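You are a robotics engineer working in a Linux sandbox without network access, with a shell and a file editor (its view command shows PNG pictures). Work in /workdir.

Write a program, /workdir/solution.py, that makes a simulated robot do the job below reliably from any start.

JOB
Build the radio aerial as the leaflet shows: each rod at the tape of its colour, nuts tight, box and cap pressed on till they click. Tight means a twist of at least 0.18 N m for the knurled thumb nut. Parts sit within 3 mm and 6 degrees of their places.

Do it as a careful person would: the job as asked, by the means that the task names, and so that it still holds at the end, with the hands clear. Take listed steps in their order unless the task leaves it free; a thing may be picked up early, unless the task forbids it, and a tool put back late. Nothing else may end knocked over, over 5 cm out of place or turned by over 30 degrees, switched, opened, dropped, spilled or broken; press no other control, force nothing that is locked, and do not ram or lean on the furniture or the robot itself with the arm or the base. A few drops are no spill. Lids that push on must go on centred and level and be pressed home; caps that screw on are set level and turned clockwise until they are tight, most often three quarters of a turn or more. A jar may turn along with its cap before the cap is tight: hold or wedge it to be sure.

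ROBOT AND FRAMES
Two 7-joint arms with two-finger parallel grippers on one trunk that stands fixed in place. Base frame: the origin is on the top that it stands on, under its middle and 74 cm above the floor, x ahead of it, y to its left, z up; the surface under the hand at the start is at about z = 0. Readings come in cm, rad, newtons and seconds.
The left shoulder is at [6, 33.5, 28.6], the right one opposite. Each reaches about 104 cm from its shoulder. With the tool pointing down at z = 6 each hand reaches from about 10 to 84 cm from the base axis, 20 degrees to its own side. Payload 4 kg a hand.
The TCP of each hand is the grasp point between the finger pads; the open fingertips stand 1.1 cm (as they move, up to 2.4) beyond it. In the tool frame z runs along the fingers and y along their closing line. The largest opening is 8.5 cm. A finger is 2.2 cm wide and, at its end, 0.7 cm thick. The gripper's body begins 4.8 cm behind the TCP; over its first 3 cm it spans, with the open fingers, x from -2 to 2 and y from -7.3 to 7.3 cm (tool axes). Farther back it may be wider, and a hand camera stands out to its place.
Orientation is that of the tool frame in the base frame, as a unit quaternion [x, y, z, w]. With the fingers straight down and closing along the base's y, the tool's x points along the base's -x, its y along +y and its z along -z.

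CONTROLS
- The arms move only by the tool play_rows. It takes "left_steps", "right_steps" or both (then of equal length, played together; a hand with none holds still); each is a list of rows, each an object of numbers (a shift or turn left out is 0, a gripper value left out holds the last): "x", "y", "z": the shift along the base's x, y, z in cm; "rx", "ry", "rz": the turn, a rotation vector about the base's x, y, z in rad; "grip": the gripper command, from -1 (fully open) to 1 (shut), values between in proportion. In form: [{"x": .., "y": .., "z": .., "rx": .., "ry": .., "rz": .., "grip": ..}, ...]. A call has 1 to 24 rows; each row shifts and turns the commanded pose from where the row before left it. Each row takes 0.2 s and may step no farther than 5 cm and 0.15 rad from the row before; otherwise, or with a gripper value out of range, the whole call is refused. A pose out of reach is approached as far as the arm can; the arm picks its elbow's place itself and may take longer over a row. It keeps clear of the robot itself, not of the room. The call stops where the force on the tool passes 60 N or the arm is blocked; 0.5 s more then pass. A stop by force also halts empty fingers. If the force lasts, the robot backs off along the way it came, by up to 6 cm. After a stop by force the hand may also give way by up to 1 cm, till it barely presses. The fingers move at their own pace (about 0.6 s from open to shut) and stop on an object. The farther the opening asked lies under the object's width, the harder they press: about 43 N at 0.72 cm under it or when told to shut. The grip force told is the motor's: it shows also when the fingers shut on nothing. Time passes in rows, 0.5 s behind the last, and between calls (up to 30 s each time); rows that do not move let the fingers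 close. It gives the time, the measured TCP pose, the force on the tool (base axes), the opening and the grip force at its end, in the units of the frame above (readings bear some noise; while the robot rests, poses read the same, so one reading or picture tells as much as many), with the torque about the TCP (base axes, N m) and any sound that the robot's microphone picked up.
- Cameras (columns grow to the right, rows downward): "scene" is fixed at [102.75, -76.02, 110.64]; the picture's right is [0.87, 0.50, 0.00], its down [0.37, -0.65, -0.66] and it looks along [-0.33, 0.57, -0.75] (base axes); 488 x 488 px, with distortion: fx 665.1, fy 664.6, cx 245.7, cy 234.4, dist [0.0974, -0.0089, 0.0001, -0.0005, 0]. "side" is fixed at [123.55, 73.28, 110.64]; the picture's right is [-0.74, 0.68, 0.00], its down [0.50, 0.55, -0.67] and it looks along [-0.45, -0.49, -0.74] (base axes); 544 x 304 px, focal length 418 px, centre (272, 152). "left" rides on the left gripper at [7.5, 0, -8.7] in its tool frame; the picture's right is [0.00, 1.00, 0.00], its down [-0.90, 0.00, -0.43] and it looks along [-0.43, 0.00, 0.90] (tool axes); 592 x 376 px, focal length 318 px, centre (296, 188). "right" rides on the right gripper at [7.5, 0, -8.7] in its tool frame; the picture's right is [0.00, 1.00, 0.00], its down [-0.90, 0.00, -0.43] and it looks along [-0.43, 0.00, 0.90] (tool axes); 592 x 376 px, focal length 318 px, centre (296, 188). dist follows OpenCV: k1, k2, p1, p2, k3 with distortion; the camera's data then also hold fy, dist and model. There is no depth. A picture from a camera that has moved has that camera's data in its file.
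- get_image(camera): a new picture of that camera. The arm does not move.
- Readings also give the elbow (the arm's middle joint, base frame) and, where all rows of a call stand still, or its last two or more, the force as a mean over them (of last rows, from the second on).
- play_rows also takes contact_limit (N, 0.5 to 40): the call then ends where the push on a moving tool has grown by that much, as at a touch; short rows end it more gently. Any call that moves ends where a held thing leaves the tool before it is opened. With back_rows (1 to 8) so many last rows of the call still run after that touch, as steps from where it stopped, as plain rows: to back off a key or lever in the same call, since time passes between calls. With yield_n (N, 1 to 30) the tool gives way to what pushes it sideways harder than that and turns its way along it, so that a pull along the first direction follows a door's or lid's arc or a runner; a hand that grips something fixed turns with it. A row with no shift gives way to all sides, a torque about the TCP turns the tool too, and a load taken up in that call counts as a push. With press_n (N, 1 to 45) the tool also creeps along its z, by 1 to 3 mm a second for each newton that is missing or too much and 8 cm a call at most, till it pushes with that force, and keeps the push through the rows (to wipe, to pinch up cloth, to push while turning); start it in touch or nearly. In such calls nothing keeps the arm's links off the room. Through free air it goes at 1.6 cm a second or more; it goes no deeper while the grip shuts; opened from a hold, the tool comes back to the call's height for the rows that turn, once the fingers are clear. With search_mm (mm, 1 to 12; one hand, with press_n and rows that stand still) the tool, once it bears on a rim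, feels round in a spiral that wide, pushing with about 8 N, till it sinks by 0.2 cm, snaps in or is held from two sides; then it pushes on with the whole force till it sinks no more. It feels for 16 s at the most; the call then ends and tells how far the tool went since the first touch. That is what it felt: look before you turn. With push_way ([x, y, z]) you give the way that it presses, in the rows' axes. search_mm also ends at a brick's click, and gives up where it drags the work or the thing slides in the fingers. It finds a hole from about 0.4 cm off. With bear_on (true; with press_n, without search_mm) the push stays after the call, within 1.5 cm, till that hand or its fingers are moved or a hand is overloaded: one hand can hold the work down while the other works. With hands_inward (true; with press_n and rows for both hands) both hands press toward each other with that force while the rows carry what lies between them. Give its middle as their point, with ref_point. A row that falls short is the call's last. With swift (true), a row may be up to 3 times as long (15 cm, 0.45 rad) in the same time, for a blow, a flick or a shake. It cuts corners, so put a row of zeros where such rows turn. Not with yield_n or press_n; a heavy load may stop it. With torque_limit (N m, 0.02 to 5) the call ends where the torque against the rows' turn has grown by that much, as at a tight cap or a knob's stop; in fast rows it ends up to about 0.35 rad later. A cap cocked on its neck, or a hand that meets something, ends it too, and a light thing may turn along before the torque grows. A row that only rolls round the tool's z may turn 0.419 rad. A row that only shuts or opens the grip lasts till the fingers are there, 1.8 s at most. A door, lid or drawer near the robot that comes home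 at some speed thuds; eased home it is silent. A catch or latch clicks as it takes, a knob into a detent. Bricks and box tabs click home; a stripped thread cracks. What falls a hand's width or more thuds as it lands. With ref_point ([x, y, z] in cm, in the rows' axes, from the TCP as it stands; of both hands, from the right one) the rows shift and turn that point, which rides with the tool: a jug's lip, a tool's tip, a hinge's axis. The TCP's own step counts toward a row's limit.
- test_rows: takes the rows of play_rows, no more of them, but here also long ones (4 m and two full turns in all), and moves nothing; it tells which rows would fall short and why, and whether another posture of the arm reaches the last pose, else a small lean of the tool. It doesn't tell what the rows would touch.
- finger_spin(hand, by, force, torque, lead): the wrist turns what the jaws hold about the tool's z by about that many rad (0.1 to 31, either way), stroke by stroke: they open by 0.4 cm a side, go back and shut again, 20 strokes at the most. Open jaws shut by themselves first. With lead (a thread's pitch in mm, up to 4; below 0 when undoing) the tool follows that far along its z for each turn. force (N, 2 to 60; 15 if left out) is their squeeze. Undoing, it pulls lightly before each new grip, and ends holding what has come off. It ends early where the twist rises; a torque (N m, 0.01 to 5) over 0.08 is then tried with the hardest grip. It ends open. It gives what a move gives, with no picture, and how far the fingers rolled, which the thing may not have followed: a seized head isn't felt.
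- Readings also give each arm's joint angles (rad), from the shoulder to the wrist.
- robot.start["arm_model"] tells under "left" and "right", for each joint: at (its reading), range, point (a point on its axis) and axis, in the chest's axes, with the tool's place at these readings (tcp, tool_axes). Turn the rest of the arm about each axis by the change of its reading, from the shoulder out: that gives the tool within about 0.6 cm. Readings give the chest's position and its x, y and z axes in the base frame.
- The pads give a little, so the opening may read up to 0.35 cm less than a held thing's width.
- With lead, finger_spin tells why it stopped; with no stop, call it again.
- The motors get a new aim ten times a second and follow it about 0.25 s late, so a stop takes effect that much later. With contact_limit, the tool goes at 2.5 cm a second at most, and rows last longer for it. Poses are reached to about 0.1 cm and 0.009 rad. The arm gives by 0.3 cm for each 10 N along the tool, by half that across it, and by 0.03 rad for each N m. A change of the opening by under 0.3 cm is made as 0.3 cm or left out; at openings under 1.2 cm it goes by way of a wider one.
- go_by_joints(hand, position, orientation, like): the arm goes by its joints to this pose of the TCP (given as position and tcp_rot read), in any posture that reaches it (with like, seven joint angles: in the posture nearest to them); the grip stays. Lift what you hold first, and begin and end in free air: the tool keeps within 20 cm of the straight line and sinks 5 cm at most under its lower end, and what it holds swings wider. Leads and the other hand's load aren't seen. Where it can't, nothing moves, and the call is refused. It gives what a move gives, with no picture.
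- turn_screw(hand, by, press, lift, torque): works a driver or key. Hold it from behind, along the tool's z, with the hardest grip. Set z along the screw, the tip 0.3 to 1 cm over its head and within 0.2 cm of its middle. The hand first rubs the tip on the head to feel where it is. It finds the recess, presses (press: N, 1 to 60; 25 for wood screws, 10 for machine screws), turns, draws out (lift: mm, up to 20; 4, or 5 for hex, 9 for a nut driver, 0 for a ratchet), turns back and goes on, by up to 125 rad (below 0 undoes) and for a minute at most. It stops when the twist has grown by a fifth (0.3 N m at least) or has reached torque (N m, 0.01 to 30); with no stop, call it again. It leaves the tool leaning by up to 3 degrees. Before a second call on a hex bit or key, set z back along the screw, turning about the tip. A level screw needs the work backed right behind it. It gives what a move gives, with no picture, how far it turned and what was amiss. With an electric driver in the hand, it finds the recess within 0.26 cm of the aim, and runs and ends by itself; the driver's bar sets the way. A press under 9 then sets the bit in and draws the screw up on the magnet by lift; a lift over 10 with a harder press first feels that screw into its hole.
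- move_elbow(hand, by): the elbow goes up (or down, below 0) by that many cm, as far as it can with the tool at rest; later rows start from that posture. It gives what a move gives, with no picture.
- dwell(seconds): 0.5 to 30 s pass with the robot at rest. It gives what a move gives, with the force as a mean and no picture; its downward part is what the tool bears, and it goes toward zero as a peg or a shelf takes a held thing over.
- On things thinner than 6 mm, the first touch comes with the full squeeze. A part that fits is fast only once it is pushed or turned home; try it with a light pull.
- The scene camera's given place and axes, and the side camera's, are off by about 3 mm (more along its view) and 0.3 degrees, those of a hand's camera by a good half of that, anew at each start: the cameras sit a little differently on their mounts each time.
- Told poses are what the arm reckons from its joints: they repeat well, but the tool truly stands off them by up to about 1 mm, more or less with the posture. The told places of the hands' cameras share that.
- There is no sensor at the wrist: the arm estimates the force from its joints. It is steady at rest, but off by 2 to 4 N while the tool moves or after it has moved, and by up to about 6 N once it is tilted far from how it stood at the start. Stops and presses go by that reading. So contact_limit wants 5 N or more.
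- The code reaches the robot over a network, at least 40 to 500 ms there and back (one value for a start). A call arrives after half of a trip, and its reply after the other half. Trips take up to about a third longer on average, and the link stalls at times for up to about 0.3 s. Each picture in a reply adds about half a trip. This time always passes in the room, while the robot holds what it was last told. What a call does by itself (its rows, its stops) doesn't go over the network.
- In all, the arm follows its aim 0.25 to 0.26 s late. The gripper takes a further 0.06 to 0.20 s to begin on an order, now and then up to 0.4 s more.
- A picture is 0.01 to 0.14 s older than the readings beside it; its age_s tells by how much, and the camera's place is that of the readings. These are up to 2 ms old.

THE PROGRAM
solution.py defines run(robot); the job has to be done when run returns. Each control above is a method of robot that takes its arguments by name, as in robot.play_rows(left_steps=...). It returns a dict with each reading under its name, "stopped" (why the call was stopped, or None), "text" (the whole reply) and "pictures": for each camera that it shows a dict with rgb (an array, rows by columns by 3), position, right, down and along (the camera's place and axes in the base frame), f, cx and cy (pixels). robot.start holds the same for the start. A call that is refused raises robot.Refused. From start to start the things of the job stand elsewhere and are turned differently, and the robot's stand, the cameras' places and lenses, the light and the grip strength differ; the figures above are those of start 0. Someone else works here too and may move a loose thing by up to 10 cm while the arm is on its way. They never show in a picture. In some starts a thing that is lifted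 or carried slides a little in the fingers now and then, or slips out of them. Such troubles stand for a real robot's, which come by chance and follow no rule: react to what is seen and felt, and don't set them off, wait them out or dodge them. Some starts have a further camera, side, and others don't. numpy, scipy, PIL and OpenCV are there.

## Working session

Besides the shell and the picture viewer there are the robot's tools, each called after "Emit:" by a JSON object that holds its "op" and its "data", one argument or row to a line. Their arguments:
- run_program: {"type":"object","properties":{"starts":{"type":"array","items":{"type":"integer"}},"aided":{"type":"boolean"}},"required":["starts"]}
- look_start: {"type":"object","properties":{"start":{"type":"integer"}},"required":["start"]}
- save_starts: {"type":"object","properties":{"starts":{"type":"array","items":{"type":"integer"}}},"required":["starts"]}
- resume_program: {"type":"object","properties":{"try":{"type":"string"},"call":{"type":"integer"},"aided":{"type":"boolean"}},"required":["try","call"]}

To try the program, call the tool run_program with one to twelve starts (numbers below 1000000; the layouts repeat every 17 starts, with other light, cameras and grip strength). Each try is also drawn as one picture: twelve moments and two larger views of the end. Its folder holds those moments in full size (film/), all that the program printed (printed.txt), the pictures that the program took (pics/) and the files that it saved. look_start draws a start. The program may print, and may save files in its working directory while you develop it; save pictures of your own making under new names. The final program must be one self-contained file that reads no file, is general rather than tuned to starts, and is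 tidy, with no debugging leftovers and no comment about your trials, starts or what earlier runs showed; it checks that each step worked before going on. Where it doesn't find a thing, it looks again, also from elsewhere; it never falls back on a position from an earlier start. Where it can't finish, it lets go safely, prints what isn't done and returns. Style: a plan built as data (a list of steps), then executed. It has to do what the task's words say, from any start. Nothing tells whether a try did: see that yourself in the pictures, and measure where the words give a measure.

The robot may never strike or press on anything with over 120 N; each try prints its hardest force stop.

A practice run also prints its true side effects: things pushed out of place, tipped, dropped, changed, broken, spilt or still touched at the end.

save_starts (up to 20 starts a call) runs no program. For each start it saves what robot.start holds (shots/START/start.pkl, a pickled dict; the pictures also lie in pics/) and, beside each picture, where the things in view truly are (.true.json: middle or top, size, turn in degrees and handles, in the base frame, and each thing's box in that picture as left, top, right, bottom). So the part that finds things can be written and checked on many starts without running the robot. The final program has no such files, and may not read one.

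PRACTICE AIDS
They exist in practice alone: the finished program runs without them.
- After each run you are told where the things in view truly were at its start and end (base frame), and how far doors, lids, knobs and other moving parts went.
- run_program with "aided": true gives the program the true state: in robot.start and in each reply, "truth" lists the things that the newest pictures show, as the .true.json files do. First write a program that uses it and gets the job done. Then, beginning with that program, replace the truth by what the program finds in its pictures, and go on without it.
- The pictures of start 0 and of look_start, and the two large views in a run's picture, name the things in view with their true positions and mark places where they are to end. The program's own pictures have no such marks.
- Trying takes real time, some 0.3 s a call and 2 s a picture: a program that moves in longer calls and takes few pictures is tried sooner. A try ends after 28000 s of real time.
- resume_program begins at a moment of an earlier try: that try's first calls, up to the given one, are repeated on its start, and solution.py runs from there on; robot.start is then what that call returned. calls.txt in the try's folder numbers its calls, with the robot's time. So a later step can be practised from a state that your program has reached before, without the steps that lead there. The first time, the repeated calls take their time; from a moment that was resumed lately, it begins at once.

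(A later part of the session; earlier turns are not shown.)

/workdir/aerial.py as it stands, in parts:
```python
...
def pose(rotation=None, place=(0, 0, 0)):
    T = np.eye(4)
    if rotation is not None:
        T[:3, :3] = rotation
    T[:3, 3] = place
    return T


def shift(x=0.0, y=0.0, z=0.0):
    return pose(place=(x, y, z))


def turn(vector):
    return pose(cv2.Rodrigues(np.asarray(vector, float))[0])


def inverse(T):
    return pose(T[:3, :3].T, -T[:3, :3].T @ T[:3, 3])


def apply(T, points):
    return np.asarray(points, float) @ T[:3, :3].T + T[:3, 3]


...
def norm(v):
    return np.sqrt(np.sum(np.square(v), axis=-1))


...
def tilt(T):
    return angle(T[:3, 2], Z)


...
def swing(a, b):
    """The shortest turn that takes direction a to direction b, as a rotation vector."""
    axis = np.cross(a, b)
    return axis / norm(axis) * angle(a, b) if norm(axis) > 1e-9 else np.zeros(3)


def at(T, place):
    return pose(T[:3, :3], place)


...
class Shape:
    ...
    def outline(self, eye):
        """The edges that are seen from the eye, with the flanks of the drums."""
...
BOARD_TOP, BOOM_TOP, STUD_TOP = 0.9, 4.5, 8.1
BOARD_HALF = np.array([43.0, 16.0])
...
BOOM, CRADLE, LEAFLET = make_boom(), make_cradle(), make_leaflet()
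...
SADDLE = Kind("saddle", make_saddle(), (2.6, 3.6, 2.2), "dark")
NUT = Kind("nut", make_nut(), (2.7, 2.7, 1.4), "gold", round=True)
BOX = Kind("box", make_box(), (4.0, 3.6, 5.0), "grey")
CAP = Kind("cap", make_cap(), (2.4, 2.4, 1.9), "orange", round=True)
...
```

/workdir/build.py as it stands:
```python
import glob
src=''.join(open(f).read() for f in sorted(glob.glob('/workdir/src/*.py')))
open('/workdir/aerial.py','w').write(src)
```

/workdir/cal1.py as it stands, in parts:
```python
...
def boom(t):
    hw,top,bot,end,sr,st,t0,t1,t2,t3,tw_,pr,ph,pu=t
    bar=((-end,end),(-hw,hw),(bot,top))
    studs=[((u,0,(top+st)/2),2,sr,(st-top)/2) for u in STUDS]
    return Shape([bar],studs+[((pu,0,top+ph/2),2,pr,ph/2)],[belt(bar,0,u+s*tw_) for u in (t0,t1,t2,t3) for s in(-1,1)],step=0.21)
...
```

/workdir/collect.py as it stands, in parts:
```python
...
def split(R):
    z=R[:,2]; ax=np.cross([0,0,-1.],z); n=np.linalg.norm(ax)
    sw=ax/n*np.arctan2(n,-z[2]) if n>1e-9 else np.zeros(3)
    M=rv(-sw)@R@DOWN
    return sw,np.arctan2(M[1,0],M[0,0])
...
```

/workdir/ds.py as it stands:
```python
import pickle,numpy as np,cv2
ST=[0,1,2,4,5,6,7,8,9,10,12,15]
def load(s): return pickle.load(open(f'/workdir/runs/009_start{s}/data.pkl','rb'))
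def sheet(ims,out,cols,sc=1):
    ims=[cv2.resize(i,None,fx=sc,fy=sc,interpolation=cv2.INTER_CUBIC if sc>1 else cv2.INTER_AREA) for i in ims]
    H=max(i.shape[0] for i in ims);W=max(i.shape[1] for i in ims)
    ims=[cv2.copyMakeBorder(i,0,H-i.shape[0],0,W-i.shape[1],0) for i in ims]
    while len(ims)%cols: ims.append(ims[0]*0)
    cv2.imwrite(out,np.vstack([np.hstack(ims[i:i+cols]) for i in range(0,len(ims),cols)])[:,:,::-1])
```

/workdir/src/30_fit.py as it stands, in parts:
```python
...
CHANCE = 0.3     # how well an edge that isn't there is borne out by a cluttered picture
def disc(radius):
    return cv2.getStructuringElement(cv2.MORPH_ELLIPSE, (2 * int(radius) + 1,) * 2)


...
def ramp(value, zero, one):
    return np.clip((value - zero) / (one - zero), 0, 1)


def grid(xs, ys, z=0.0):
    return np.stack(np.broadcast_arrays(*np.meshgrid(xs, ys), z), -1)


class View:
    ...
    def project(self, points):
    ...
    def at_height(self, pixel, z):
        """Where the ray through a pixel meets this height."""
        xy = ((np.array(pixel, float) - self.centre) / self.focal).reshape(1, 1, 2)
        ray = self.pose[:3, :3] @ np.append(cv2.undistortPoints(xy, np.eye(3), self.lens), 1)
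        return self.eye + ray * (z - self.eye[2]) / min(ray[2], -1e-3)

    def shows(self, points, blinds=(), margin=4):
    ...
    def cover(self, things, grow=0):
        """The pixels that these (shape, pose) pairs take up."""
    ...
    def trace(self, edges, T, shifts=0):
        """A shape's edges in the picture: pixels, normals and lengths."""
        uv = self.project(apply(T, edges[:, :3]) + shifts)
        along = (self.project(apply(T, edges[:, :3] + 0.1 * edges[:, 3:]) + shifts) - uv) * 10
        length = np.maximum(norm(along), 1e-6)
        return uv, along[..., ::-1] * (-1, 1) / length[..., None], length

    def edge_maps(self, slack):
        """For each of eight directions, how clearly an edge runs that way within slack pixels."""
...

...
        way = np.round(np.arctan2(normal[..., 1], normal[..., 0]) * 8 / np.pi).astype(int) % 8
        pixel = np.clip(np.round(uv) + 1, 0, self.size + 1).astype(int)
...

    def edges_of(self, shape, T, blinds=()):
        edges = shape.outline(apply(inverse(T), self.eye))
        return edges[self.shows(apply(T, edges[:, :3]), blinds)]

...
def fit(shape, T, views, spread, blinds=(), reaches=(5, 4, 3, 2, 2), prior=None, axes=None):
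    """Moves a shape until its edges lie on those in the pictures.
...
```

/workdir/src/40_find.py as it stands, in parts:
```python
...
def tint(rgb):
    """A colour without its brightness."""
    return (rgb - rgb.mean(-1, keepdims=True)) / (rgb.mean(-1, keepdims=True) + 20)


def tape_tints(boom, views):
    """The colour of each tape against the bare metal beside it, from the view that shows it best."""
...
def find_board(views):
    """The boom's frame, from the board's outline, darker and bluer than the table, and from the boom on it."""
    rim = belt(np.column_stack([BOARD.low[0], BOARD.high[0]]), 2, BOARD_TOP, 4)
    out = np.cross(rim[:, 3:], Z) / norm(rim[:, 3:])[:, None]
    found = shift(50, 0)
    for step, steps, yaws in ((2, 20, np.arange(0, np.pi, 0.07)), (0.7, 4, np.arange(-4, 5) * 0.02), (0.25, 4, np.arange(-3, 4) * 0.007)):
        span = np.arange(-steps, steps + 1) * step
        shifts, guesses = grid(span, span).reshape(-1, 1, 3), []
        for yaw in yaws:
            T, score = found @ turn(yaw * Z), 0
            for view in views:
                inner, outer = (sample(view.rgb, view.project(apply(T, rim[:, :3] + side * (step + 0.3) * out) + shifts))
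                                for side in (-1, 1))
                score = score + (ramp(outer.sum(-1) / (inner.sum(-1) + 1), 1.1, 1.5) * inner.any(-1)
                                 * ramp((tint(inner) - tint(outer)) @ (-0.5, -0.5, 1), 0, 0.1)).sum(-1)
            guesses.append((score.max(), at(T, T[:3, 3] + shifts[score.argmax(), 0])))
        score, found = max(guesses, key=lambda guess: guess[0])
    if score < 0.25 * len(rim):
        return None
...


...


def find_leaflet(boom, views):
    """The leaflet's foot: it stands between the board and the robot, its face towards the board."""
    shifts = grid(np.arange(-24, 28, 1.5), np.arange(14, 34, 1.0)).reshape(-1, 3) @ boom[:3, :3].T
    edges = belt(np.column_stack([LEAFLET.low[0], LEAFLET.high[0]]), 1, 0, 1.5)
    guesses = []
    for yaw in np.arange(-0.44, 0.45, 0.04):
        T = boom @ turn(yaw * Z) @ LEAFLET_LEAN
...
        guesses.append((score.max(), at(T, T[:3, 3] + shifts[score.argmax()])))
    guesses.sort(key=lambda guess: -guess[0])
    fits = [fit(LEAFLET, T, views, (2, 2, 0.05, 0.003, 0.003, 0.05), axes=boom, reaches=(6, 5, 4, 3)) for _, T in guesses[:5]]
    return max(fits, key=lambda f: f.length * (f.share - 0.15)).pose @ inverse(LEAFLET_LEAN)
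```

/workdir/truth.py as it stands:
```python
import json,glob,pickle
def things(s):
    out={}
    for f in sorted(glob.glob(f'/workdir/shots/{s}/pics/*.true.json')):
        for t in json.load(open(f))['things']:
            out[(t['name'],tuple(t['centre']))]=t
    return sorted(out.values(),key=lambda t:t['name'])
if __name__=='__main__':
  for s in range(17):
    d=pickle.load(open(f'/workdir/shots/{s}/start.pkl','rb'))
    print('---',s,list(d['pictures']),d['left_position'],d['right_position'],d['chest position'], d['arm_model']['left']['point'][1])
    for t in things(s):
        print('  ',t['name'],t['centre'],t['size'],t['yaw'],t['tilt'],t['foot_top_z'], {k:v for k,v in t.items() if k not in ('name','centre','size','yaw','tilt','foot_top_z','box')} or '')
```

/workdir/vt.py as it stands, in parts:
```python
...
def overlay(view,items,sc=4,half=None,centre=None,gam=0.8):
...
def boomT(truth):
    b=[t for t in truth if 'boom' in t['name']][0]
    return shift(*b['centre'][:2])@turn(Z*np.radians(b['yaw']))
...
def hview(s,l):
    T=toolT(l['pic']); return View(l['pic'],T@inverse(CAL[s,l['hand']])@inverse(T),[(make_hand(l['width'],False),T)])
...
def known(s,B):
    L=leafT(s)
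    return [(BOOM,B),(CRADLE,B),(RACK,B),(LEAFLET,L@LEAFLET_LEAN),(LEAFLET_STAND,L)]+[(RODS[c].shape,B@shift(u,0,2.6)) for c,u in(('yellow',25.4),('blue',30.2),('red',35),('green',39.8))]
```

View /workdir/view/a.png

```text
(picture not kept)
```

```bash
cd /workdir; python3 - <<'E'
p='src/30_fit.py'; s=open(p).read()
a=s.index('    def support('); b=s.index('    def edges_of(')
s=s[:a]+'''    def support(self, uv, normal, length, slack):
        """By how many pixels of these edges the picture does better than chance."""
        way = np.round(np.arctan2(normal[..., 1], normal[..., 0]) * 8 / np.pi).astype(int) % 8
        pixel = np.clip(np.round(uv) + 1, 0, self.size + 1).astype(int)
        return np.sum((self.edge_maps(slack)[way, pixel[..., 1], pixel[..., 0]] - CHANCE) * length, -1)

'''+s[b:]
open(p,'w').write(s)
p='src/40_find.py'; s=open(p).read()
s=s.replace("score = sum(view.support(edges, T, shifts, 3) for view in views)","score = sum(view.support(*view.trace(edges, T, shifts[:, None]), 3) / view.focal[0] * view.eye[2] for view in views)")
a=s.index('    ways = [fit(BOOM'); b=s.index('def find_leaflet')
s=s[:a]+'''    ways = [refit_boom(found @ turn(a * Z), views) for a in (0, np.pi)]
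    return max(ways, key=lambda way: norm(tape_tints(way.pose, views)).sum()).pose


def refit_boom(T, views, blinds=()):
    """The boom near a pose that may be a tape's width off."""
    fits = [fit(BOOM, T @ shift(x, y), views, (1, 1, 0.03, 0.001, 0.001, 0.02), blinds, (5, 4, 3, 2))
            for x in (-1, 0, 1) for y in (-0.3, 0.3)]
    return max(fits, key=lambda f: f.share)


'''+s[b:]
open(p,'w').write(s)
E
cat > src/45_parts.py <<'E'


# ---------------------------------------------------------------- finding the parts

def ground(boom, points):
    """The height of what lies under these points: the board or the table."""
    return np.where((np.abs(apply(inverse(boom), points)[..., :2]) < BOARD_HALF).all(-1), BOARD_TOP, 0.0)


def set_down(kind, T, boom):
    """The pose raised or lowered till the part touches the ground."""
    points = apply(T, kind.shape.points)
    return shift(z=np.max(ground(boom, points) - points[:, 2])) @ T


def board_edge(boom, place):
    """How far a place lies outside the board (below 0: inside), and the way out over the nearest edge."""
    local = apply(inverse(boom), place)[:2]
    outside = np.abs(local) - BOARD_HALF
    axis = int(np.argmax(outside))
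    return outside[axis], boom[:3, axis] * np.sign(local[axis])


def blur(image, sigma):
    small = max(1, int(sigma / 3))
    size = image.shape[1::-1]
    image = cv2.resize(image.astype(np.float32), None, fx=1 / small, fy=1 / small, interpolation=cv2.INTER_AREA)
    return cv2.resize(cv2.GaussianBlur(image, (0, 0), sigma / small), size, interpolation=cv2.INTER_LINEAR)


class Colours:
    """How much each pixel stands out from the board or the table as dark, grey, gold or orange."""

    def __init__(self, view, boom, known):
        columns, rows = ((np.arange(n) - c) / f for n, c, f in zip(view.size, view.centre, view.focal))
        camera = inverse(boom) @ view.pose
        rays = (grid(columns, rows, 1) @ camera[:3, :3].T).astype(np.float32)
        reach = (0.5 - camera[2, 3]) / np.minimum(rays[..., 2], -1e-3)
        x, y = (camera[i, 3] + reach * rays[..., i] for i in (0, 1))
        outside = np.maximum(np.abs(x) - BOARD_HALF[0], np.abs(y) - BOARD_HALF[1])
        self.open = ~view.cover(known + view.blinds, 3) & (y > -BOARD_HALF[1] - 4) & (reach < 80) & (outside < 35)
        self.scale = view.focal[0] / (camera[2, 3] + 2)
        light = np.log(cv2.GaussianBlur(view.rgb, (0, 0), 0.8) + 12)
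        warmth = light[..., 0] - light[..., 2]
        hue = (light[..., 1] - light[..., 2]) / np.maximum(warmth, 0.1)
        dark, grey, warm = np.ones((3,) + x.shape, np.float32)
        table = (outside > 0.8) & (tint(view.rgb) @ (-0.5, 1, -0.5) > 0)
        for zone, mine, dim in ((outside < -0.6, outside < 0.8, 0.15), (table, outside > -0.6, 0.5)):
            change = light - self.background(light, zone & self.open)
            brighter, warmer = change.mean(-1), change[..., 0] - change[..., 2]
            paler = (ramp(change @ (0.5, -1, 0.5), 0.02, 0.07) * ramp(brighter, -0.9, -0.6) if zone is table
                     else ramp(brighter + warmer, 0.1, 0.35))
            for found, value in ((dark, ramp(brighter, -dim, -1.3 * dim - 0.15)), (grey, paler),
                                 (warm, ramp(warmth, 0.35, 0.6) * ramp(warmer, 0.15, 0.45))):
                found[mine] = np.minimum(found, value)[mine]
        self.maps = {"dark": dark * (1 - warm), "grey": grey * (1 - warm),
                     "gold": warm * ramp(hue, 0.55, 0.7), "orange": warm * ramp(hue, 0.8, 0.6)}

    def background(self, light, zone):
        if zone.sum() < 200:
            return light
        back = np.median(light[zone][::7], axis=0)
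        for sigma, tolerance in ((6, 1.0), (3, 0.5), (1.5, 0.35)):
            weight = zone * np.exp(-np.square(norm(light - back) / tolerance))
            back = ((blur(light * weight[..., None], sigma * self.scale) + 0.01 * back)
                    / (blur(weight, sigma * self.scale)[..., None] + 0.01))
        return back

    def spots(self, kind, taken):
        """Pixels where a patch of this kind's colour and size stands by itself, the clearest first."""
        patch, size = self.maps[kind.colour] * self.open * ~taken, np.mean(kind.size) * self.scale
        score = blur(patch, 0.25 * size) - 1.1 * blur(patch, 0.9 * size)
        rows, columns = np.nonzero((score > 0.25) & (score >= cv2.dilate(score, np.ones((int(size),) * 2))))
        return sorted(zip(score[rows, columns], zip(columns, rows)), reverse=True)

    def fill(self, kind, mask):
        """How much of a part's patch has its colour."""
        inside = mask & self.open
        value = self.maps[kind.colour] if kind is not BOX else np.maximum(self.maps["grey"], 0.5 * self.maps["dark"])
        return float(value[inside].sum() / max(inside.sum(), 0.5 * mask.sum(), 1))


def rests(kind):
    """The ways that a part can lie flat, upright first."""
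    yaws = np.arange(0, 2 * np.pi, np.pi / 10)
    if kind.round:
        return [np.eye(4), turn(np.pi * X)] + [turn(a * Z) @ turn(np.pi / 2 * X) for a in yaws]
    level = [turn(a * Z) @ T for T in (np.eye(4), turn(np.pi * X))[:1 if kind is BOX else 2] for a in yaws[:10]]
    return level + [turn(a * Z) @ turn(np.pi / 2 * axis) for axis in (X, Y) for a in yaws]


def flattened(kind, T):
    """The nearest way of lying flat."""
    up = T[2, :3]
    if kind.round and abs(up[2]) < 0.7:
        face = up * (1, 1, 0)
    else:
        axis = 2 if kind.round else np.argmax(np.abs(up))
        face = np.eye(3)[axis] * np.sign(up[axis])
    return at(turn(swing(T[:3, :3] @ face, Z)) @ T, T[:3, 3])


def merit(found):
    return found.length * (found.share - CHANCE)


def fit_part(kind, T, views, boom, blinds, reaches=(3, 3, 2, 2)):
    """A loose part's pose; it is taken to lie flat on the ground unless the pictures clearly speak against it."""
    free = fit(kind.shape, T, views, (1, 1, 0.25, 0.12, 0.12, 0.3), blinds, reaches, axes=np.eye(4))
    flat = fit(kind.shape, set_down(kind, flattened(kind, free.pose), boom), views, (1, 1, 0.03, 0.003, 0.003, 0.3),
               blinds, (3, 2, 2), axes=np.eye(4))
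    on_edge = -0.3 < board_edge(boom, free.pose[:3, 3])[0] + 0.1 * kind.shape.radius < kind.shape.radius
    return flat if merit(flat) > merit(free) * (0.97 if on_edge else 0.85) else free


def search_part(kind, view, pixel, boom, blinds, leaning=False):
    """Tries the ways that a part can lie near this pixel, and gives the one that fits best."""
    middle = view.at_height(pixel, 2.0)
    scale = view.scale(middle)
    slack = 1 if scale < 10 else 2
    span = np.arange(-4, 5) * max(1.5, 0.1 * kind.shape.radius * scale)
    offsets = grid(span, span)[..., :2].reshape(-1, 1, 2)
    outside, way_out = board_edge(boom, middle)
    leans = [np.eye(4)]
    if leaning:
        leans += [turn(0.5 * np.array([np.cos(a), np.sin(a), 0])) for a in np.arange(6) * np.pi / 3]
    elif -1.2 < outside < kind.shape.radius + 0.5:
        leans += [turn(a * np.cross(Z, way_out)) for a in (0.3, 0.55)[:2 if kind.round else 1]]
    guesses = []
    for lean, rest in itertools.product(leans, rests(kind)):
        T = set_down(kind, at(lean @ rest, middle), boom)
        T = at(T, view.at_height(pixel, T[2, 3]))
        edges = kind.shape.outline(apply(inverse(T), view.eye))
        uv, normal, length = view.trace(edges, T)
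        score = view.support(uv + offsets, normal, length, slack)
        guesses.append((score.max(), at(T, view.at_height(pixel + offsets[score.argmax(), 0], T[2, 3]))))
    guesses.sort(key=lambda guess: -guess[0])
    upright = [guess for guess in guesses if tilt(guess[1]) < 0.7][:2]
    others = [guess for guess in guesses if tilt(guess[1]) >= 0.7][:4]
    fits = [fit_part(kind, T, [view], boom, blinds) for _, T in upright + others]
    return max(fits, key=lambda f: merit(f) * (1.15 if tilt(f.pose) < 0.7 else 1))
E
python3 build.py; cat > t4.py <<'E'
from vt import *
import time,sys
K=dict(saddle=SADDLE,nut=NUT,box=BOX,cap=CAP)
def truths(d): 
    out=[]
    for t in d['start']['truth']+[t for l in d['log'] for t in l['truth']]:
        k=t['name'].split()[-1]
        if k in K and not any(o['centre']==t['centre'] for o in out): out.append(t)
    return out
rows=[]; t0=time.time(); n=0
for s in ST:
    d=load(s); B=boomT(d['start']['truth']); kn=known(s,B); TR=truths(d)
    for i in eval(sys.argv[1]):
        if i>=len(d['log']): continue
        v=hview(s,d['log'][i]); C=Colours(v,B,kn); n+=1; hit=set()
        for k,kind in K.items():
            for sc,px in C.spots(kind,np.zeros_like(C.open))[:7]:
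                f=search_part(kind,v,np.array(px),B,kn[:2]); fill=C.fill(kind,v.cover([(kind.shape,f.pose)]))
                t=min(TR,key=lambda t:norm(t['centre']-f.pose[:3,3])); e=f.pose[:3,3]-t['centre']; ok=t['name'].endswith(k) and norm(e)<1.5
                dy=0
                if ok and not kind.round and t['tilt']<30: dy=(np.degrees(np.arctan2(f.pose[1,0],f.pose[0,0]))-t['yaw']+90)%180-90
                rows.append((s,i,k,ok,sc,f.share,fill,f.length/v.scale(f.pose[:3,3]),norm(e),np.degrees(tilt(f.pose)),t['tilt'],dy,v.scale(f.pose[:3,3]),f.pose))
                if ok: hit.add(tuple(t['centre']))
        for t in TR:
            p=np.array([t['centre']])
            if tuple(t['centre']) not in hit and v.shows(p,kn,15)[0] and C.open[tuple(np.round(v.project(p)[0,::-1]).astype(int))]: print('missed',s,i,t['name'],t['centre'],t['tilt'])
print((time.time()-t0)/n,'s per picture')
pickle.dump(rows,open('t4.pkl','wb'))
for k in K:
    for ok in(True,False):
        a=np.array([r[4:9] for r in rows if r[2]==k and r[3]==ok])
        if len(a): print(k,ok,len(a),'spot/share/fill/len/err',*[np.percentile(a[:,j],[0,10,50,100] if ok else [50,90,100]).round(2) for j in range(5 if ok else 4)])
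for r in rows:
    if (r[3] and(abs(r[9]-r[10])>8 or abs(r[11])>6 or r[8]>0.5)) or (not r[3] and r[5]>0.5 and r[6]>0.5): print(r[:4],np.round(r[4:13],2))
E
python3 t4.py "(5,6,7)"
```

```text
missed 5 7 feed box [38.9, -39.3, 2.7] 90
missed 12 6 feed box [45.5, -30.8, 2.5] 76
missed 12 7 rod saddle [50.9, -18.6, 2.0] 0
2.970030599170261 s per picture
saddle True 112 spot/share/fill/len/err [0.38 0.51 0.61 0.7 ] [0.42 0.59 0.75 0.91] [0.31 0.67 0.85 0.97] [ 2.27 31.64 35.1  39.96] [0.03 0.09 0.21 1.44]
saddle False 137 spot/share/fill/len/err [0.44 0.57 0.66] [0.47 0.63 0.97] [0.54 0.87 0.99] [29.17 38.39 42.61]
nut True 133 spot/share/fill/len/err [0.42 0.59 0.68 0.74] [0.67 0.79 0.86 0.98] [0.48 0.6  0.68 0.85] [ 4.38 14.24 14.59 15.59] [0.02 0.07 0.18 0.66]
nut False 2 spot/share/fill/len/err [0.44 0.56 0.58] [0.58 0.6  0.61] [0.31 0.4  0.42] [14.48 14.49 14.5 ]
box True 34 spot/share/fill/len/err [0.25 0.46 0.63 0.68] [0.46 0.65 0.71 0.83] [0.32 0.48 0.61 0.72] [47.19 49.31 52.09 59.47] [0.04 0.06 0.18 1.28]
box False 96 spot/share/fill/len/err [0.35 0.47 0.59] [0.47 0.58 0.67] [0.81 0.96 0.99] [57.68 61.51 65.23]
cap True 35 spot/share/fill/len/err [0.46 0.64 0.71 0.77] [0.78 0.82 0.88 0.96] [0.64 0.76 0.93 0.98] [ 2.84 11.05 12.63 13.33] [0.09 0.11 0.22 0.42]
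cap False 89 spot/share/fill/len/err [0.3  0.38 0.41] [0.7  0.79 0.93] [0.3  0.38 0.45] [12.19 12.92 13.56]
(0, 5, 'saddle', np.True_) [ 0.53  0.52  0.84 32.75  0.76 84.61  0.   23.5   8.65]
(0, 5, 'box', np.False_) [ 0.47  0.61  0.97 31.43 25.89 89.99  0.    0.    8.61]
(0, 5, 'box', False) [ 0.38  0.52  0.93 60.17 19.32 94.22 17.    0.    7.45]
(0, 6, 'saddle', np.False_) [ 0.39  0.52  0.99 21.92 32.07  0.   17.    0.    6.61]
(0, 6, 'saddle', False) [ 0.35  0.62  0.71 40.1  31.2  92.19  0.    0.    6.95]
(0, 6, 'box', False) [ 0.48  0.51  0.77 58.19 23.95 93.93 17.    0.    6.83]
(0, 6, 'box', np.False_) [ 0.34  0.55  0.82 60.78 30.6  89.98  0.    0.    7.  ]
(0, 6, 'box', False) [ 0.32  0.5   0.89 59.8  34.84 89.98  0.    0.    7.2 ]
(0, 6, 'box', False) [ 0.29  0.54  0.7  57.11 32.75 95.1   0.    0.    7.15]
(0, 7, 'saddle', np.False_) [ 0.55  0.61  0.9  26.92 12.46 91.48  0.    0.    8.98]
(0, 7, 'saddle', np.False_) [ 0.54  0.55  0.89 33.2  14.26 92.06  0.    0.    9.5 ]
(0, 7, 'saddle', np.False_) [ 0.54  0.59  0.94 17.56 13.34 93.61  0.    0.    8.76]
(1, 5, 'saddle', False) [ 0.41  0.52  0.89 39.45 21.76 90.03 90.    0.    7.55]
(1, 6, 'saddle', np.False_) [ 0.5   0.55  0.53 21.85 31.03 90.   17.    0.    7.33]
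(1, 7, 'saddle', False) [  0.42   0.97   0.69   3.85  22.51 180.    90.     0.     6.11]
(1, 7, 'saddle', False) [  0.35   0.91   0.8    3.46  21.22 180.    90.     0.     6.11]
(2, 5, 'saddle', np.True_) [  0.63   0.6    0.67  31.6    0.44 172.48  17.    -0.54   6.44]
(2, 5, 'saddle', np.True_) [  0.62   0.65   0.88  33.16   0.32  96.2    0.   -53.41   8.05]
(2, 5, 'saddle', False) [ 0.54  0.62  0.63 13.5  28.14 95.5  90.    0.    8.71]
(2, 7, 'saddle', np.False_) [ 0.56  0.51  0.72 23.84  9.3  90.01  0.    0.    9.52]
(4, 5, 'saddle', False) [ 0.6   0.56  0.65 30.8   1.62 95.72 90.    0.    7.77]
(4, 5, 'saddle', np.True_) [ 0.46  0.76  0.58 36.12  0.33  7.09 17.   -4.74  7.25]
(4, 5, 'saddle', np.False_) [ 0.39  0.52  0.88 33.25 27.18  0.   17.    0.    6.03]
(4, 5, 'box', np.False_) [ 0.46  0.67  0.97 21.98 23.32 90.04 90.    0.    8.7 ]
(4, 5, 'box', False) [ 0.28  0.51  0.57 63.63 33.85 89.99 17.    0.    6.13]
(4, 6, 'saddle', np.True_) [  0.52   0.7    0.65  37.04   0.45   0.02  17.   -10.94   6.79]
(4, 6, 'saddle', np.False_) [ 0.39  0.53  0.78 39.07 28.37  0.    0.    0.    7.1 ]
(4, 6, 'box', np.False_) [ 0.34  0.57  0.91 39.94 32.19 90.01 90.    0.    6.84]
(4, 6, 'box', False) [ 0.34  0.63  0.91 57.76 34.95 89.98  0.    0.    7.4 ]
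(4, 6, 'box', False) [ 0.33  0.55  0.83 60.27 30.08 90.01  0.    0.    7.31]
(4, 6, 'box', False) [ 0.28  0.58  0.71 59.12 27.95 89.98  0.    0.    7.19]
(4, 6, 'box', False) [ 0.28  0.63  0.96 64.   26.   89.97  0.    0.    7.1 ]
(4, 7, 'saddle', np.True_) [ 0.6   0.6   0.72 34.29  0.83  0.01 17.   -2.25  7.15]
(4, 7, 'saddle', False) [ 0.48  0.55  0.56 35.73  1.63 95.16 90.    0.    7.25]
(4, 7, 'saddle', np.False_) [  0.44   0.94   0.78   4.19  25.14 180.     0.     0.     6.14]
(5, 5, 'saddle', False) [  0.6    0.63   0.67  30.96   1.79 101.42  90.     0.     7.96]
(5, 5, 'saddle', False) [  0.47   0.65   0.85   9.37  23.17 180.    90.     0.     8.68]
(5, 5, 'box', np.False_) [ 0.35  0.56  0.77 30.74 22.59 87.28 90.    0.    8.62]
(5, 5, 'box', np.False_) [ 0.31  0.59  0.84 42.26 20.51  1.21 90.    0.    8.42]
(5, 6, 'saddle', np.True_) [  0.43   0.45   0.63   3.55   1.23  90.     0.   -86.02   6.63]
(5, 6, 'box', np.False_) [ 0.38  0.54  0.79 56.95 25.2  90.01 90.    0.    7.05]
(5, 7, 'saddle', np.True_) [  0.63   0.42   0.78  34.96   1.44   0.01   0.   -11.86   7.24]
(5, 7, 'saddle', False) [ 0.62  0.65  0.65 30.58  1.52 90.   90.    0.    7.24]
(6, 5, 'saddle', np.True_) [ 0.49  0.48  0.82 38.08  0.62  8.54  0.   -4.44  7.99]
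(6, 5, 'box', np.False_) [ 0.48  0.57  0.96 20.55 29.27 88.   90.    0.    8.84]
(6, 6, 'saddle', np.True_) [ 0.63  0.52  0.8  21.83  0.83  5.46  0.   -9.25  6.94]
(6, 6, 'saddle', False) [ 0.61  0.54  0.59 31.35  1.7  95.37 90.    0.    6.94]
(6, 6, 'saddle', np.True_) [ 0.54  0.44  0.74 37.42  0.99  0.    0.    0.81  6.99]
(6, 6, 'saddle', np.True_) [ 0.5   0.57  0.83 38.9   0.79  7.93  0.   -0.61  7.02]
(6, 6, 'saddle', False) [ 0.4   0.5   0.8  39.13 37.01  0.01 18.    0.    7.13]
(6, 6, 'nut', np.True_) [ 0.46  0.8   0.48 13.99  0.26  4.51 18.    0.    6.89]
(6, 6, 'box', False) [ 0.3   0.51  0.71 56.55 35.77 93.91 18.    0.    7.21]
(6, 6, 'box', np.False_) [ 0.28  0.53  0.9  57.08 31.97 90.01 90.    0.    7.11]
(6, 7, 'saddle', np.False_) [ 0.53  0.54  0.79 16.99  9.42 89.97  0.    0.    9.61]
(6, 7, 'saddle', np.False_) [ 0.48  0.62  0.59 29.23  2.53 92.11  0.    0.    8.79]
(6, 7, 'saddle', np.False_) [ 0.47  0.51  0.54 22.24  7.22 90.02  0.    0.    9.19]
(7, 6, 'saddle', np.False_) [ 0.36  0.54  0.68 42.61 29.92  0.01  0.    0.    6.98]
(7, 6, 'saddle', False) [ 0.32  0.53  0.9  28.17 42.18 89.07 90.    0.    6.87]
(7, 7, 'saddle', np.True_) [ 0.46  0.64  0.74 25.35  0.83 86.24  0.   89.76  9.24]
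(7, 7, 'nut', np.True_) [  0.7    0.79   0.85  14.42   0.18 173.21   0.     0.     8.02]
(7, 7, 'nut', np.True_) [ 0.68  0.79  0.84 14.23  0.26  8.79  0.    0.    8.41]
(8, 5, 'saddle', False) [ 0.62  0.58  0.64 31.19  1.63 95.6  90.    0.    7.7 ]
(8, 5, 'saddle', np.True_) [ 0.52  0.69  0.65 37.55  0.18  8.55  0.    0.5   7.79]
(8, 5, 'saddle', False) [ 0.46  0.61  0.56 15.48 24.6  90.   90.    0.    8.67]
(8, 5, 'nut', np.True_) [  0.68   0.93   0.77  14.27   0.17 172.35   0.     0.     8.27]
(8, 5, 'box', np.False_) [ 0.36  0.56  0.81 30.94 24.29 88.09 90.    0.    8.71]
(8, 5, 'box', np.False_) [ 0.31  0.66  0.86 40.04 22.4  91.29 90.    0.    8.33]
(8, 6, 'saddle', False) [ 0.56  0.58  0.54 31.24  1.63 93.18 90.    0.    6.87]
(8, 6, 'saddle', False) [ 0.37  0.62  0.67 42.56 28.75  0.   90.    0.    6.98]
(8, 6, 'box', np.False_) [ 0.32  0.53  0.76 57.54 27.5  90.   90.    0.    7.09]
(8, 6, 'box', False) [ 0.29  0.5   0.98 60.22 43.45 89.98  0.    0.    7.42]
(8, 7, 'saddle', False) [ 0.49  0.54  0.57 36.53  2.21  6.58 90.    0.    7.19]
(9, 5, 'saddle', np.True_) [ 0.69  0.63  0.92 38.1   0.56 14.56 27.   -2.16  6.37]
(9, 5, 'saddle', False) [ 0.56  0.76  0.58 10.9  27.51 90.   90.    0.    8.69]
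(9, 5, 'saddle', np.False_) [ 0.32  0.5   0.7  31.99 25.78 89.99  0.    0.    6.1 ]
(9, 5, 'box', np.False_) [ 0.43  0.61  0.73 24.51 27.2  87.78 90.    0.    8.72]
(9, 5, 'box', np.False_) [ 0.37  0.63  0.82 38.53 25.67 91.86 90.    0.    8.44]
(9, 6, 'saddle', False) [ 0.35  0.62  0.92 40.28 31.56 92.25 90.    0.    6.96]
(9, 6, 'box', np.False_) [ 0.3   0.52  0.7  59.01 30.86 90.01 90.    0.    7.01]
(9, 6, 'box', np.False_) [ 0.3   0.54  0.68 56.93 35.95 94.92 90.    0.    7.16]
(9, 6, 'box', np.False_) [ 0.29  0.56  0.83 56.48 28.81 88.16 90.    0.    7.  ]
(9, 7, 'saddle', np.False_) [ 0.55  0.56  0.87 24.34 10.95 90.03  0.    0.    9.48]
(9, 7, 'saddle', False) [ 0.54  0.52  0.75 28.37  7.9  88.4   0.    0.    8.75]
(9, 7, 'saddle', False) [ 0.51  0.69  0.88 29.61 11.02 90.04  0.    0.    8.95]
(9, 7, 'saddle', np.True_) [ 0.49  0.54  0.51 39.12  1.01  4.84  0.    5.6   9.49]
(10, 5, 'saddle', False) [ 0.63  0.58  0.68 30.75  1.79 99.84 90.    0.    7.88]
(10, 5, 'saddle', np.True_) [ 0.61  0.67  0.84 30.04  0.95 86.49 90.    0.    6.25]
(10, 5, 'nut', np.True_) [ 0.58  0.86  0.61 12.52  0.66 25.64 18.    0.    6.18]
(10, 6, 'saddle', False) [ 0.66  0.56  0.63 31.03  1.84 96.33 90.    0.    6.87]
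(10, 7, 'saddle', np.False_) [ 0.56  0.6   0.8  35.71  9.71 92.07  0.    0.    9.42]
(12, 5, 'box', np.True_) [  0.25   0.46   0.32  59.47   1.28 104.62  76.     0.     7.78]
(12, 7, 'saddle', np.False_) [ 0.57  0.53  0.97 28.11  1.82 84.18  0.    0.    7.9 ]
(12, 7, 'cap', np.True_) [ 0.72  0.78  0.86 12.74  0.38  6.57 90.    0.    6.74]
(15, 5, 'saddle', np.True_) [ 0.66  0.77  0.78 33.39  0.51 16.56 17.   -0.96  6.32]
(15, 5, 'nut', np.True_) [ 0.68  0.89  0.69 14.43  0.17  8.32  0.    0.    8.22]
(15, 5, 'box', np.False_) [ 0.45  0.52  0.97 33.11 25.75 89.99  0.    0.    8.57]
(15, 6, 'saddle', False) [ 0.43  0.51  0.87 38.97 34.5   0.    0.    0.    7.07]
(15, 6, 'saddle', False) [ 0.29  0.53  0.76 35.86 29.7  91.43  0.    0.    7.07]
(15, 6, 'box', False) [ 0.29  0.53  0.87 57.38 28.39 90.    0.    0.    7.04]
(15, 7, 'saddle', np.True_) [ 0.7   0.8   0.87  2.27  1.08 90.    0.   -9.17 10.  ]
(15, 7, 'saddle', np.False_) [ 0.5   0.63  0.7  20.26  9.15 88.23  0.    0.    9.6 ]
(15, 7, 'saddle', np.True_) [ 0.45  0.67  0.91 30.7   0.26  8.03 17.   -3.68  9.47]
(15, 7, 'saddle', False) [  0.44   0.92   0.84   4.05  24.84 180.     0.     0.     6.1 ]
```

```bash
cd /workdir; python3 - <<'E'
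p='src/45_parts.py'; s=open(p).read()
s=s.replace('''            for found, value in ((dark,''','''            plain = zone & self.open & (norm(change) < 0.25) & (light.mean(-1) > floor)
            floor = np.median(light[plain][::7].mean(-1)) if plain.any() else 0
            top |= plain
            for found, value in ((dark,''')
s=s.replace('''        for zone, mine, dim in''','''        top, floor = outside < 0, 0
        for zone, mine, dim in''')
s=s.replace('''        self.maps = {"dark"''','''        self.open &= hull(cv2.morphologyEx(top.astype(np.uint8), cv2.MORPH_OPEN, disc(7)))
        self.maps = {"dark"''')
s=s.replace('''class Colours:''','''def hull(mask):
    filled = np.zeros(mask.shape, np.uint8)
    if mask.any():
        cv2.fillConvexPoly(filled, cv2.convexHull(cv2.findNonZero(mask)), 1)
    return filled > 0


class Colours:''')
s=s.replace("table = (outside > 0.8) & (tint(view.rgb) @ (-0.5, 1, -0.5) > 0)","table = (outside > 0.8) & ((light @ (-0.5, 1, -0.5) > 0.01) | (light.min(-1) > 5.5))")
open(p,'w').write(s)
E
python3 build.py; cat > t5.py <<'E'
from vt import *
import time,sys
K=dict(saddle=SADDLE,nut=NUT,box=BOX,cap=CAP)
rows=[]; t0=time.time(); ims=[]
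for s in ST:
    d=load(s); B=boomT(d['start']['truth']); kn=known(s,B)
    for i,l in enumerate(d['log']):
        if l['tag']!='part': continue
        t=l['part']; k=t['name'].split()[-1]; kind=K[k]
        if k not in sys.argv[1:]: continue
        v=hview(s,l); C=Colours(v,B,kn); p=v.project(np.array(t['centre']))
        sp=[px for sc,px in C.spots(kind,np.zeros_like(C.open)) if norm(px-p)<2.2*C.scale]
        if not sp: print('no spot',s,i,k); continue
        f=search_part(kind,v,np.array(sp[0]),B,kn[:2]); fill=C.fill(kind,v.cover([(kind.shape,f.pose)])); e=f.pose[:3,3]-t['centre']; dy=0
        if not kind.round and t['tilt']<30: dy=(np.degrees(np.arctan2(f.pose[1,0],f.pose[0,0]))-t['yaw']+90)%180-90
        r=(s,i,k,f.share,fill,norm(e),np.degrees(tilt(f.pose)),t['tilt'],dy); rows.append(r)
        if abs(r[6]-r[7])>6 or abs(dy)>5 or r[5]>0.35:
            print(r[:3],np.round(r[3:],2)); ims.append(cv2.resize(overlay(v,[(kind.shape,f.pose,())],3,50,p),(250,250),interpolation=cv2.INTER_AREA))
print((time.time()-t0)/len(rows),'s each')
for k in sys.argv[1:]:
    a=np.array([r[3:6] for r in rows if r[2]==k]); print(k,len(a),'share/fill/err',*[np.percentile(a[:,j],[0,10,50,100]).round(2) for j in range(3)])
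if ims: sheet(ims[:18],'view/a.png',6)
E
python3 t5.py saddle nut box cap
```

```text
(0, 15, 'nut') [0.9  0.79 0.38 3.49 0.   0.  ]
(1, 12, 'nut') [0.87 0.8  0.38 4.65 0.   0.  ]
(2, 25, 'nut') [0.8  0.83 0.4  2.27 0.   0.  ]
(4, 10, 'nut') [0.92 0.82 0.4  2.62 0.   0.  ]
(4, 19, 'saddle') [ 0.49  0.5   0.61  0.04 17.   -3.34]
(4, 23, 'nut') [0.9  0.76 0.38 4.26 0.   0.  ]
no spot 5 18 saddle
(5, 19, 'saddle') [0.56 0.94 0.64 5.15 0.   1.04]
(6, 18, 'nut') [0.89 0.76 0.37 1.43 0.   0.  ]
(6, 19, 'nut') [0.89 0.77 0.43 2.36 0.   0.  ]
(6, 25, 'nut') [ 0.88  0.59  0.41 24.27 18.    0.  ]
(7, 12, 'nut') [0.86 0.81 0.39 4.64 0.   0.  ]
(7, 19, 'nut') [0.89 0.84 0.37 4.14 0.   0.  ]
(8, 19, 'nut') [0.88 0.8  0.41 3.25 0.   0.  ]
(9, 10, 'nut') [0.91 0.87 0.44 2.78 0.   0.  ]
(9, 11, 'nut') [0.89 0.88 0.52 3.4  0.   0.  ]
(9, 20, 'nut') [0.87 0.89 0.47 2.17 0.   0.  ]
(9, 24, 'saddle') [ 0.66  0.89  0.45 24.55 27.    1.67]
(9, 25, 'saddle') [ 0.61  0.92  0.46 19.13 27.   -2.24]
(10, 18, 'nut') [ 0.88  0.8   0.39 16.54 18.    0.  ]
(10, 19, 'nut') [ 0.84  0.8   0.35 16.88 18.    0.  ]
(12, 12, 'saddle') [  0.62   0.87   0.86  91.44   0.   -78.78]
no spot 12 20 box
no spot 12 21 box
(15, 10, 'nut') [0.89 0.85 0.44 2.72 0.   0.  ]
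0.3702961212879903 s each
saddle 91 share/fill/err [0.49 0.61 0.73 0.85] [0.5  0.83 0.91 0.99] [0.03 0.09 0.17 0.86]
nut 48 share/fill/err [0.7  0.75 0.82 0.92] [0.59 0.74 0.79 0.89] [0.07 0.11 0.2  0.52]
box 22 share/fill/err [0.7  0.7  0.73 0.85] [0.56 0.66 0.7  0.76] [0.06 0.07 0.15 0.26]
cap 24 share/fill/err [0.78 0.79 0.85 0.93] [0.78 0.81 0.97 0.99] [0.1  0.12 0.19 0.26]
```

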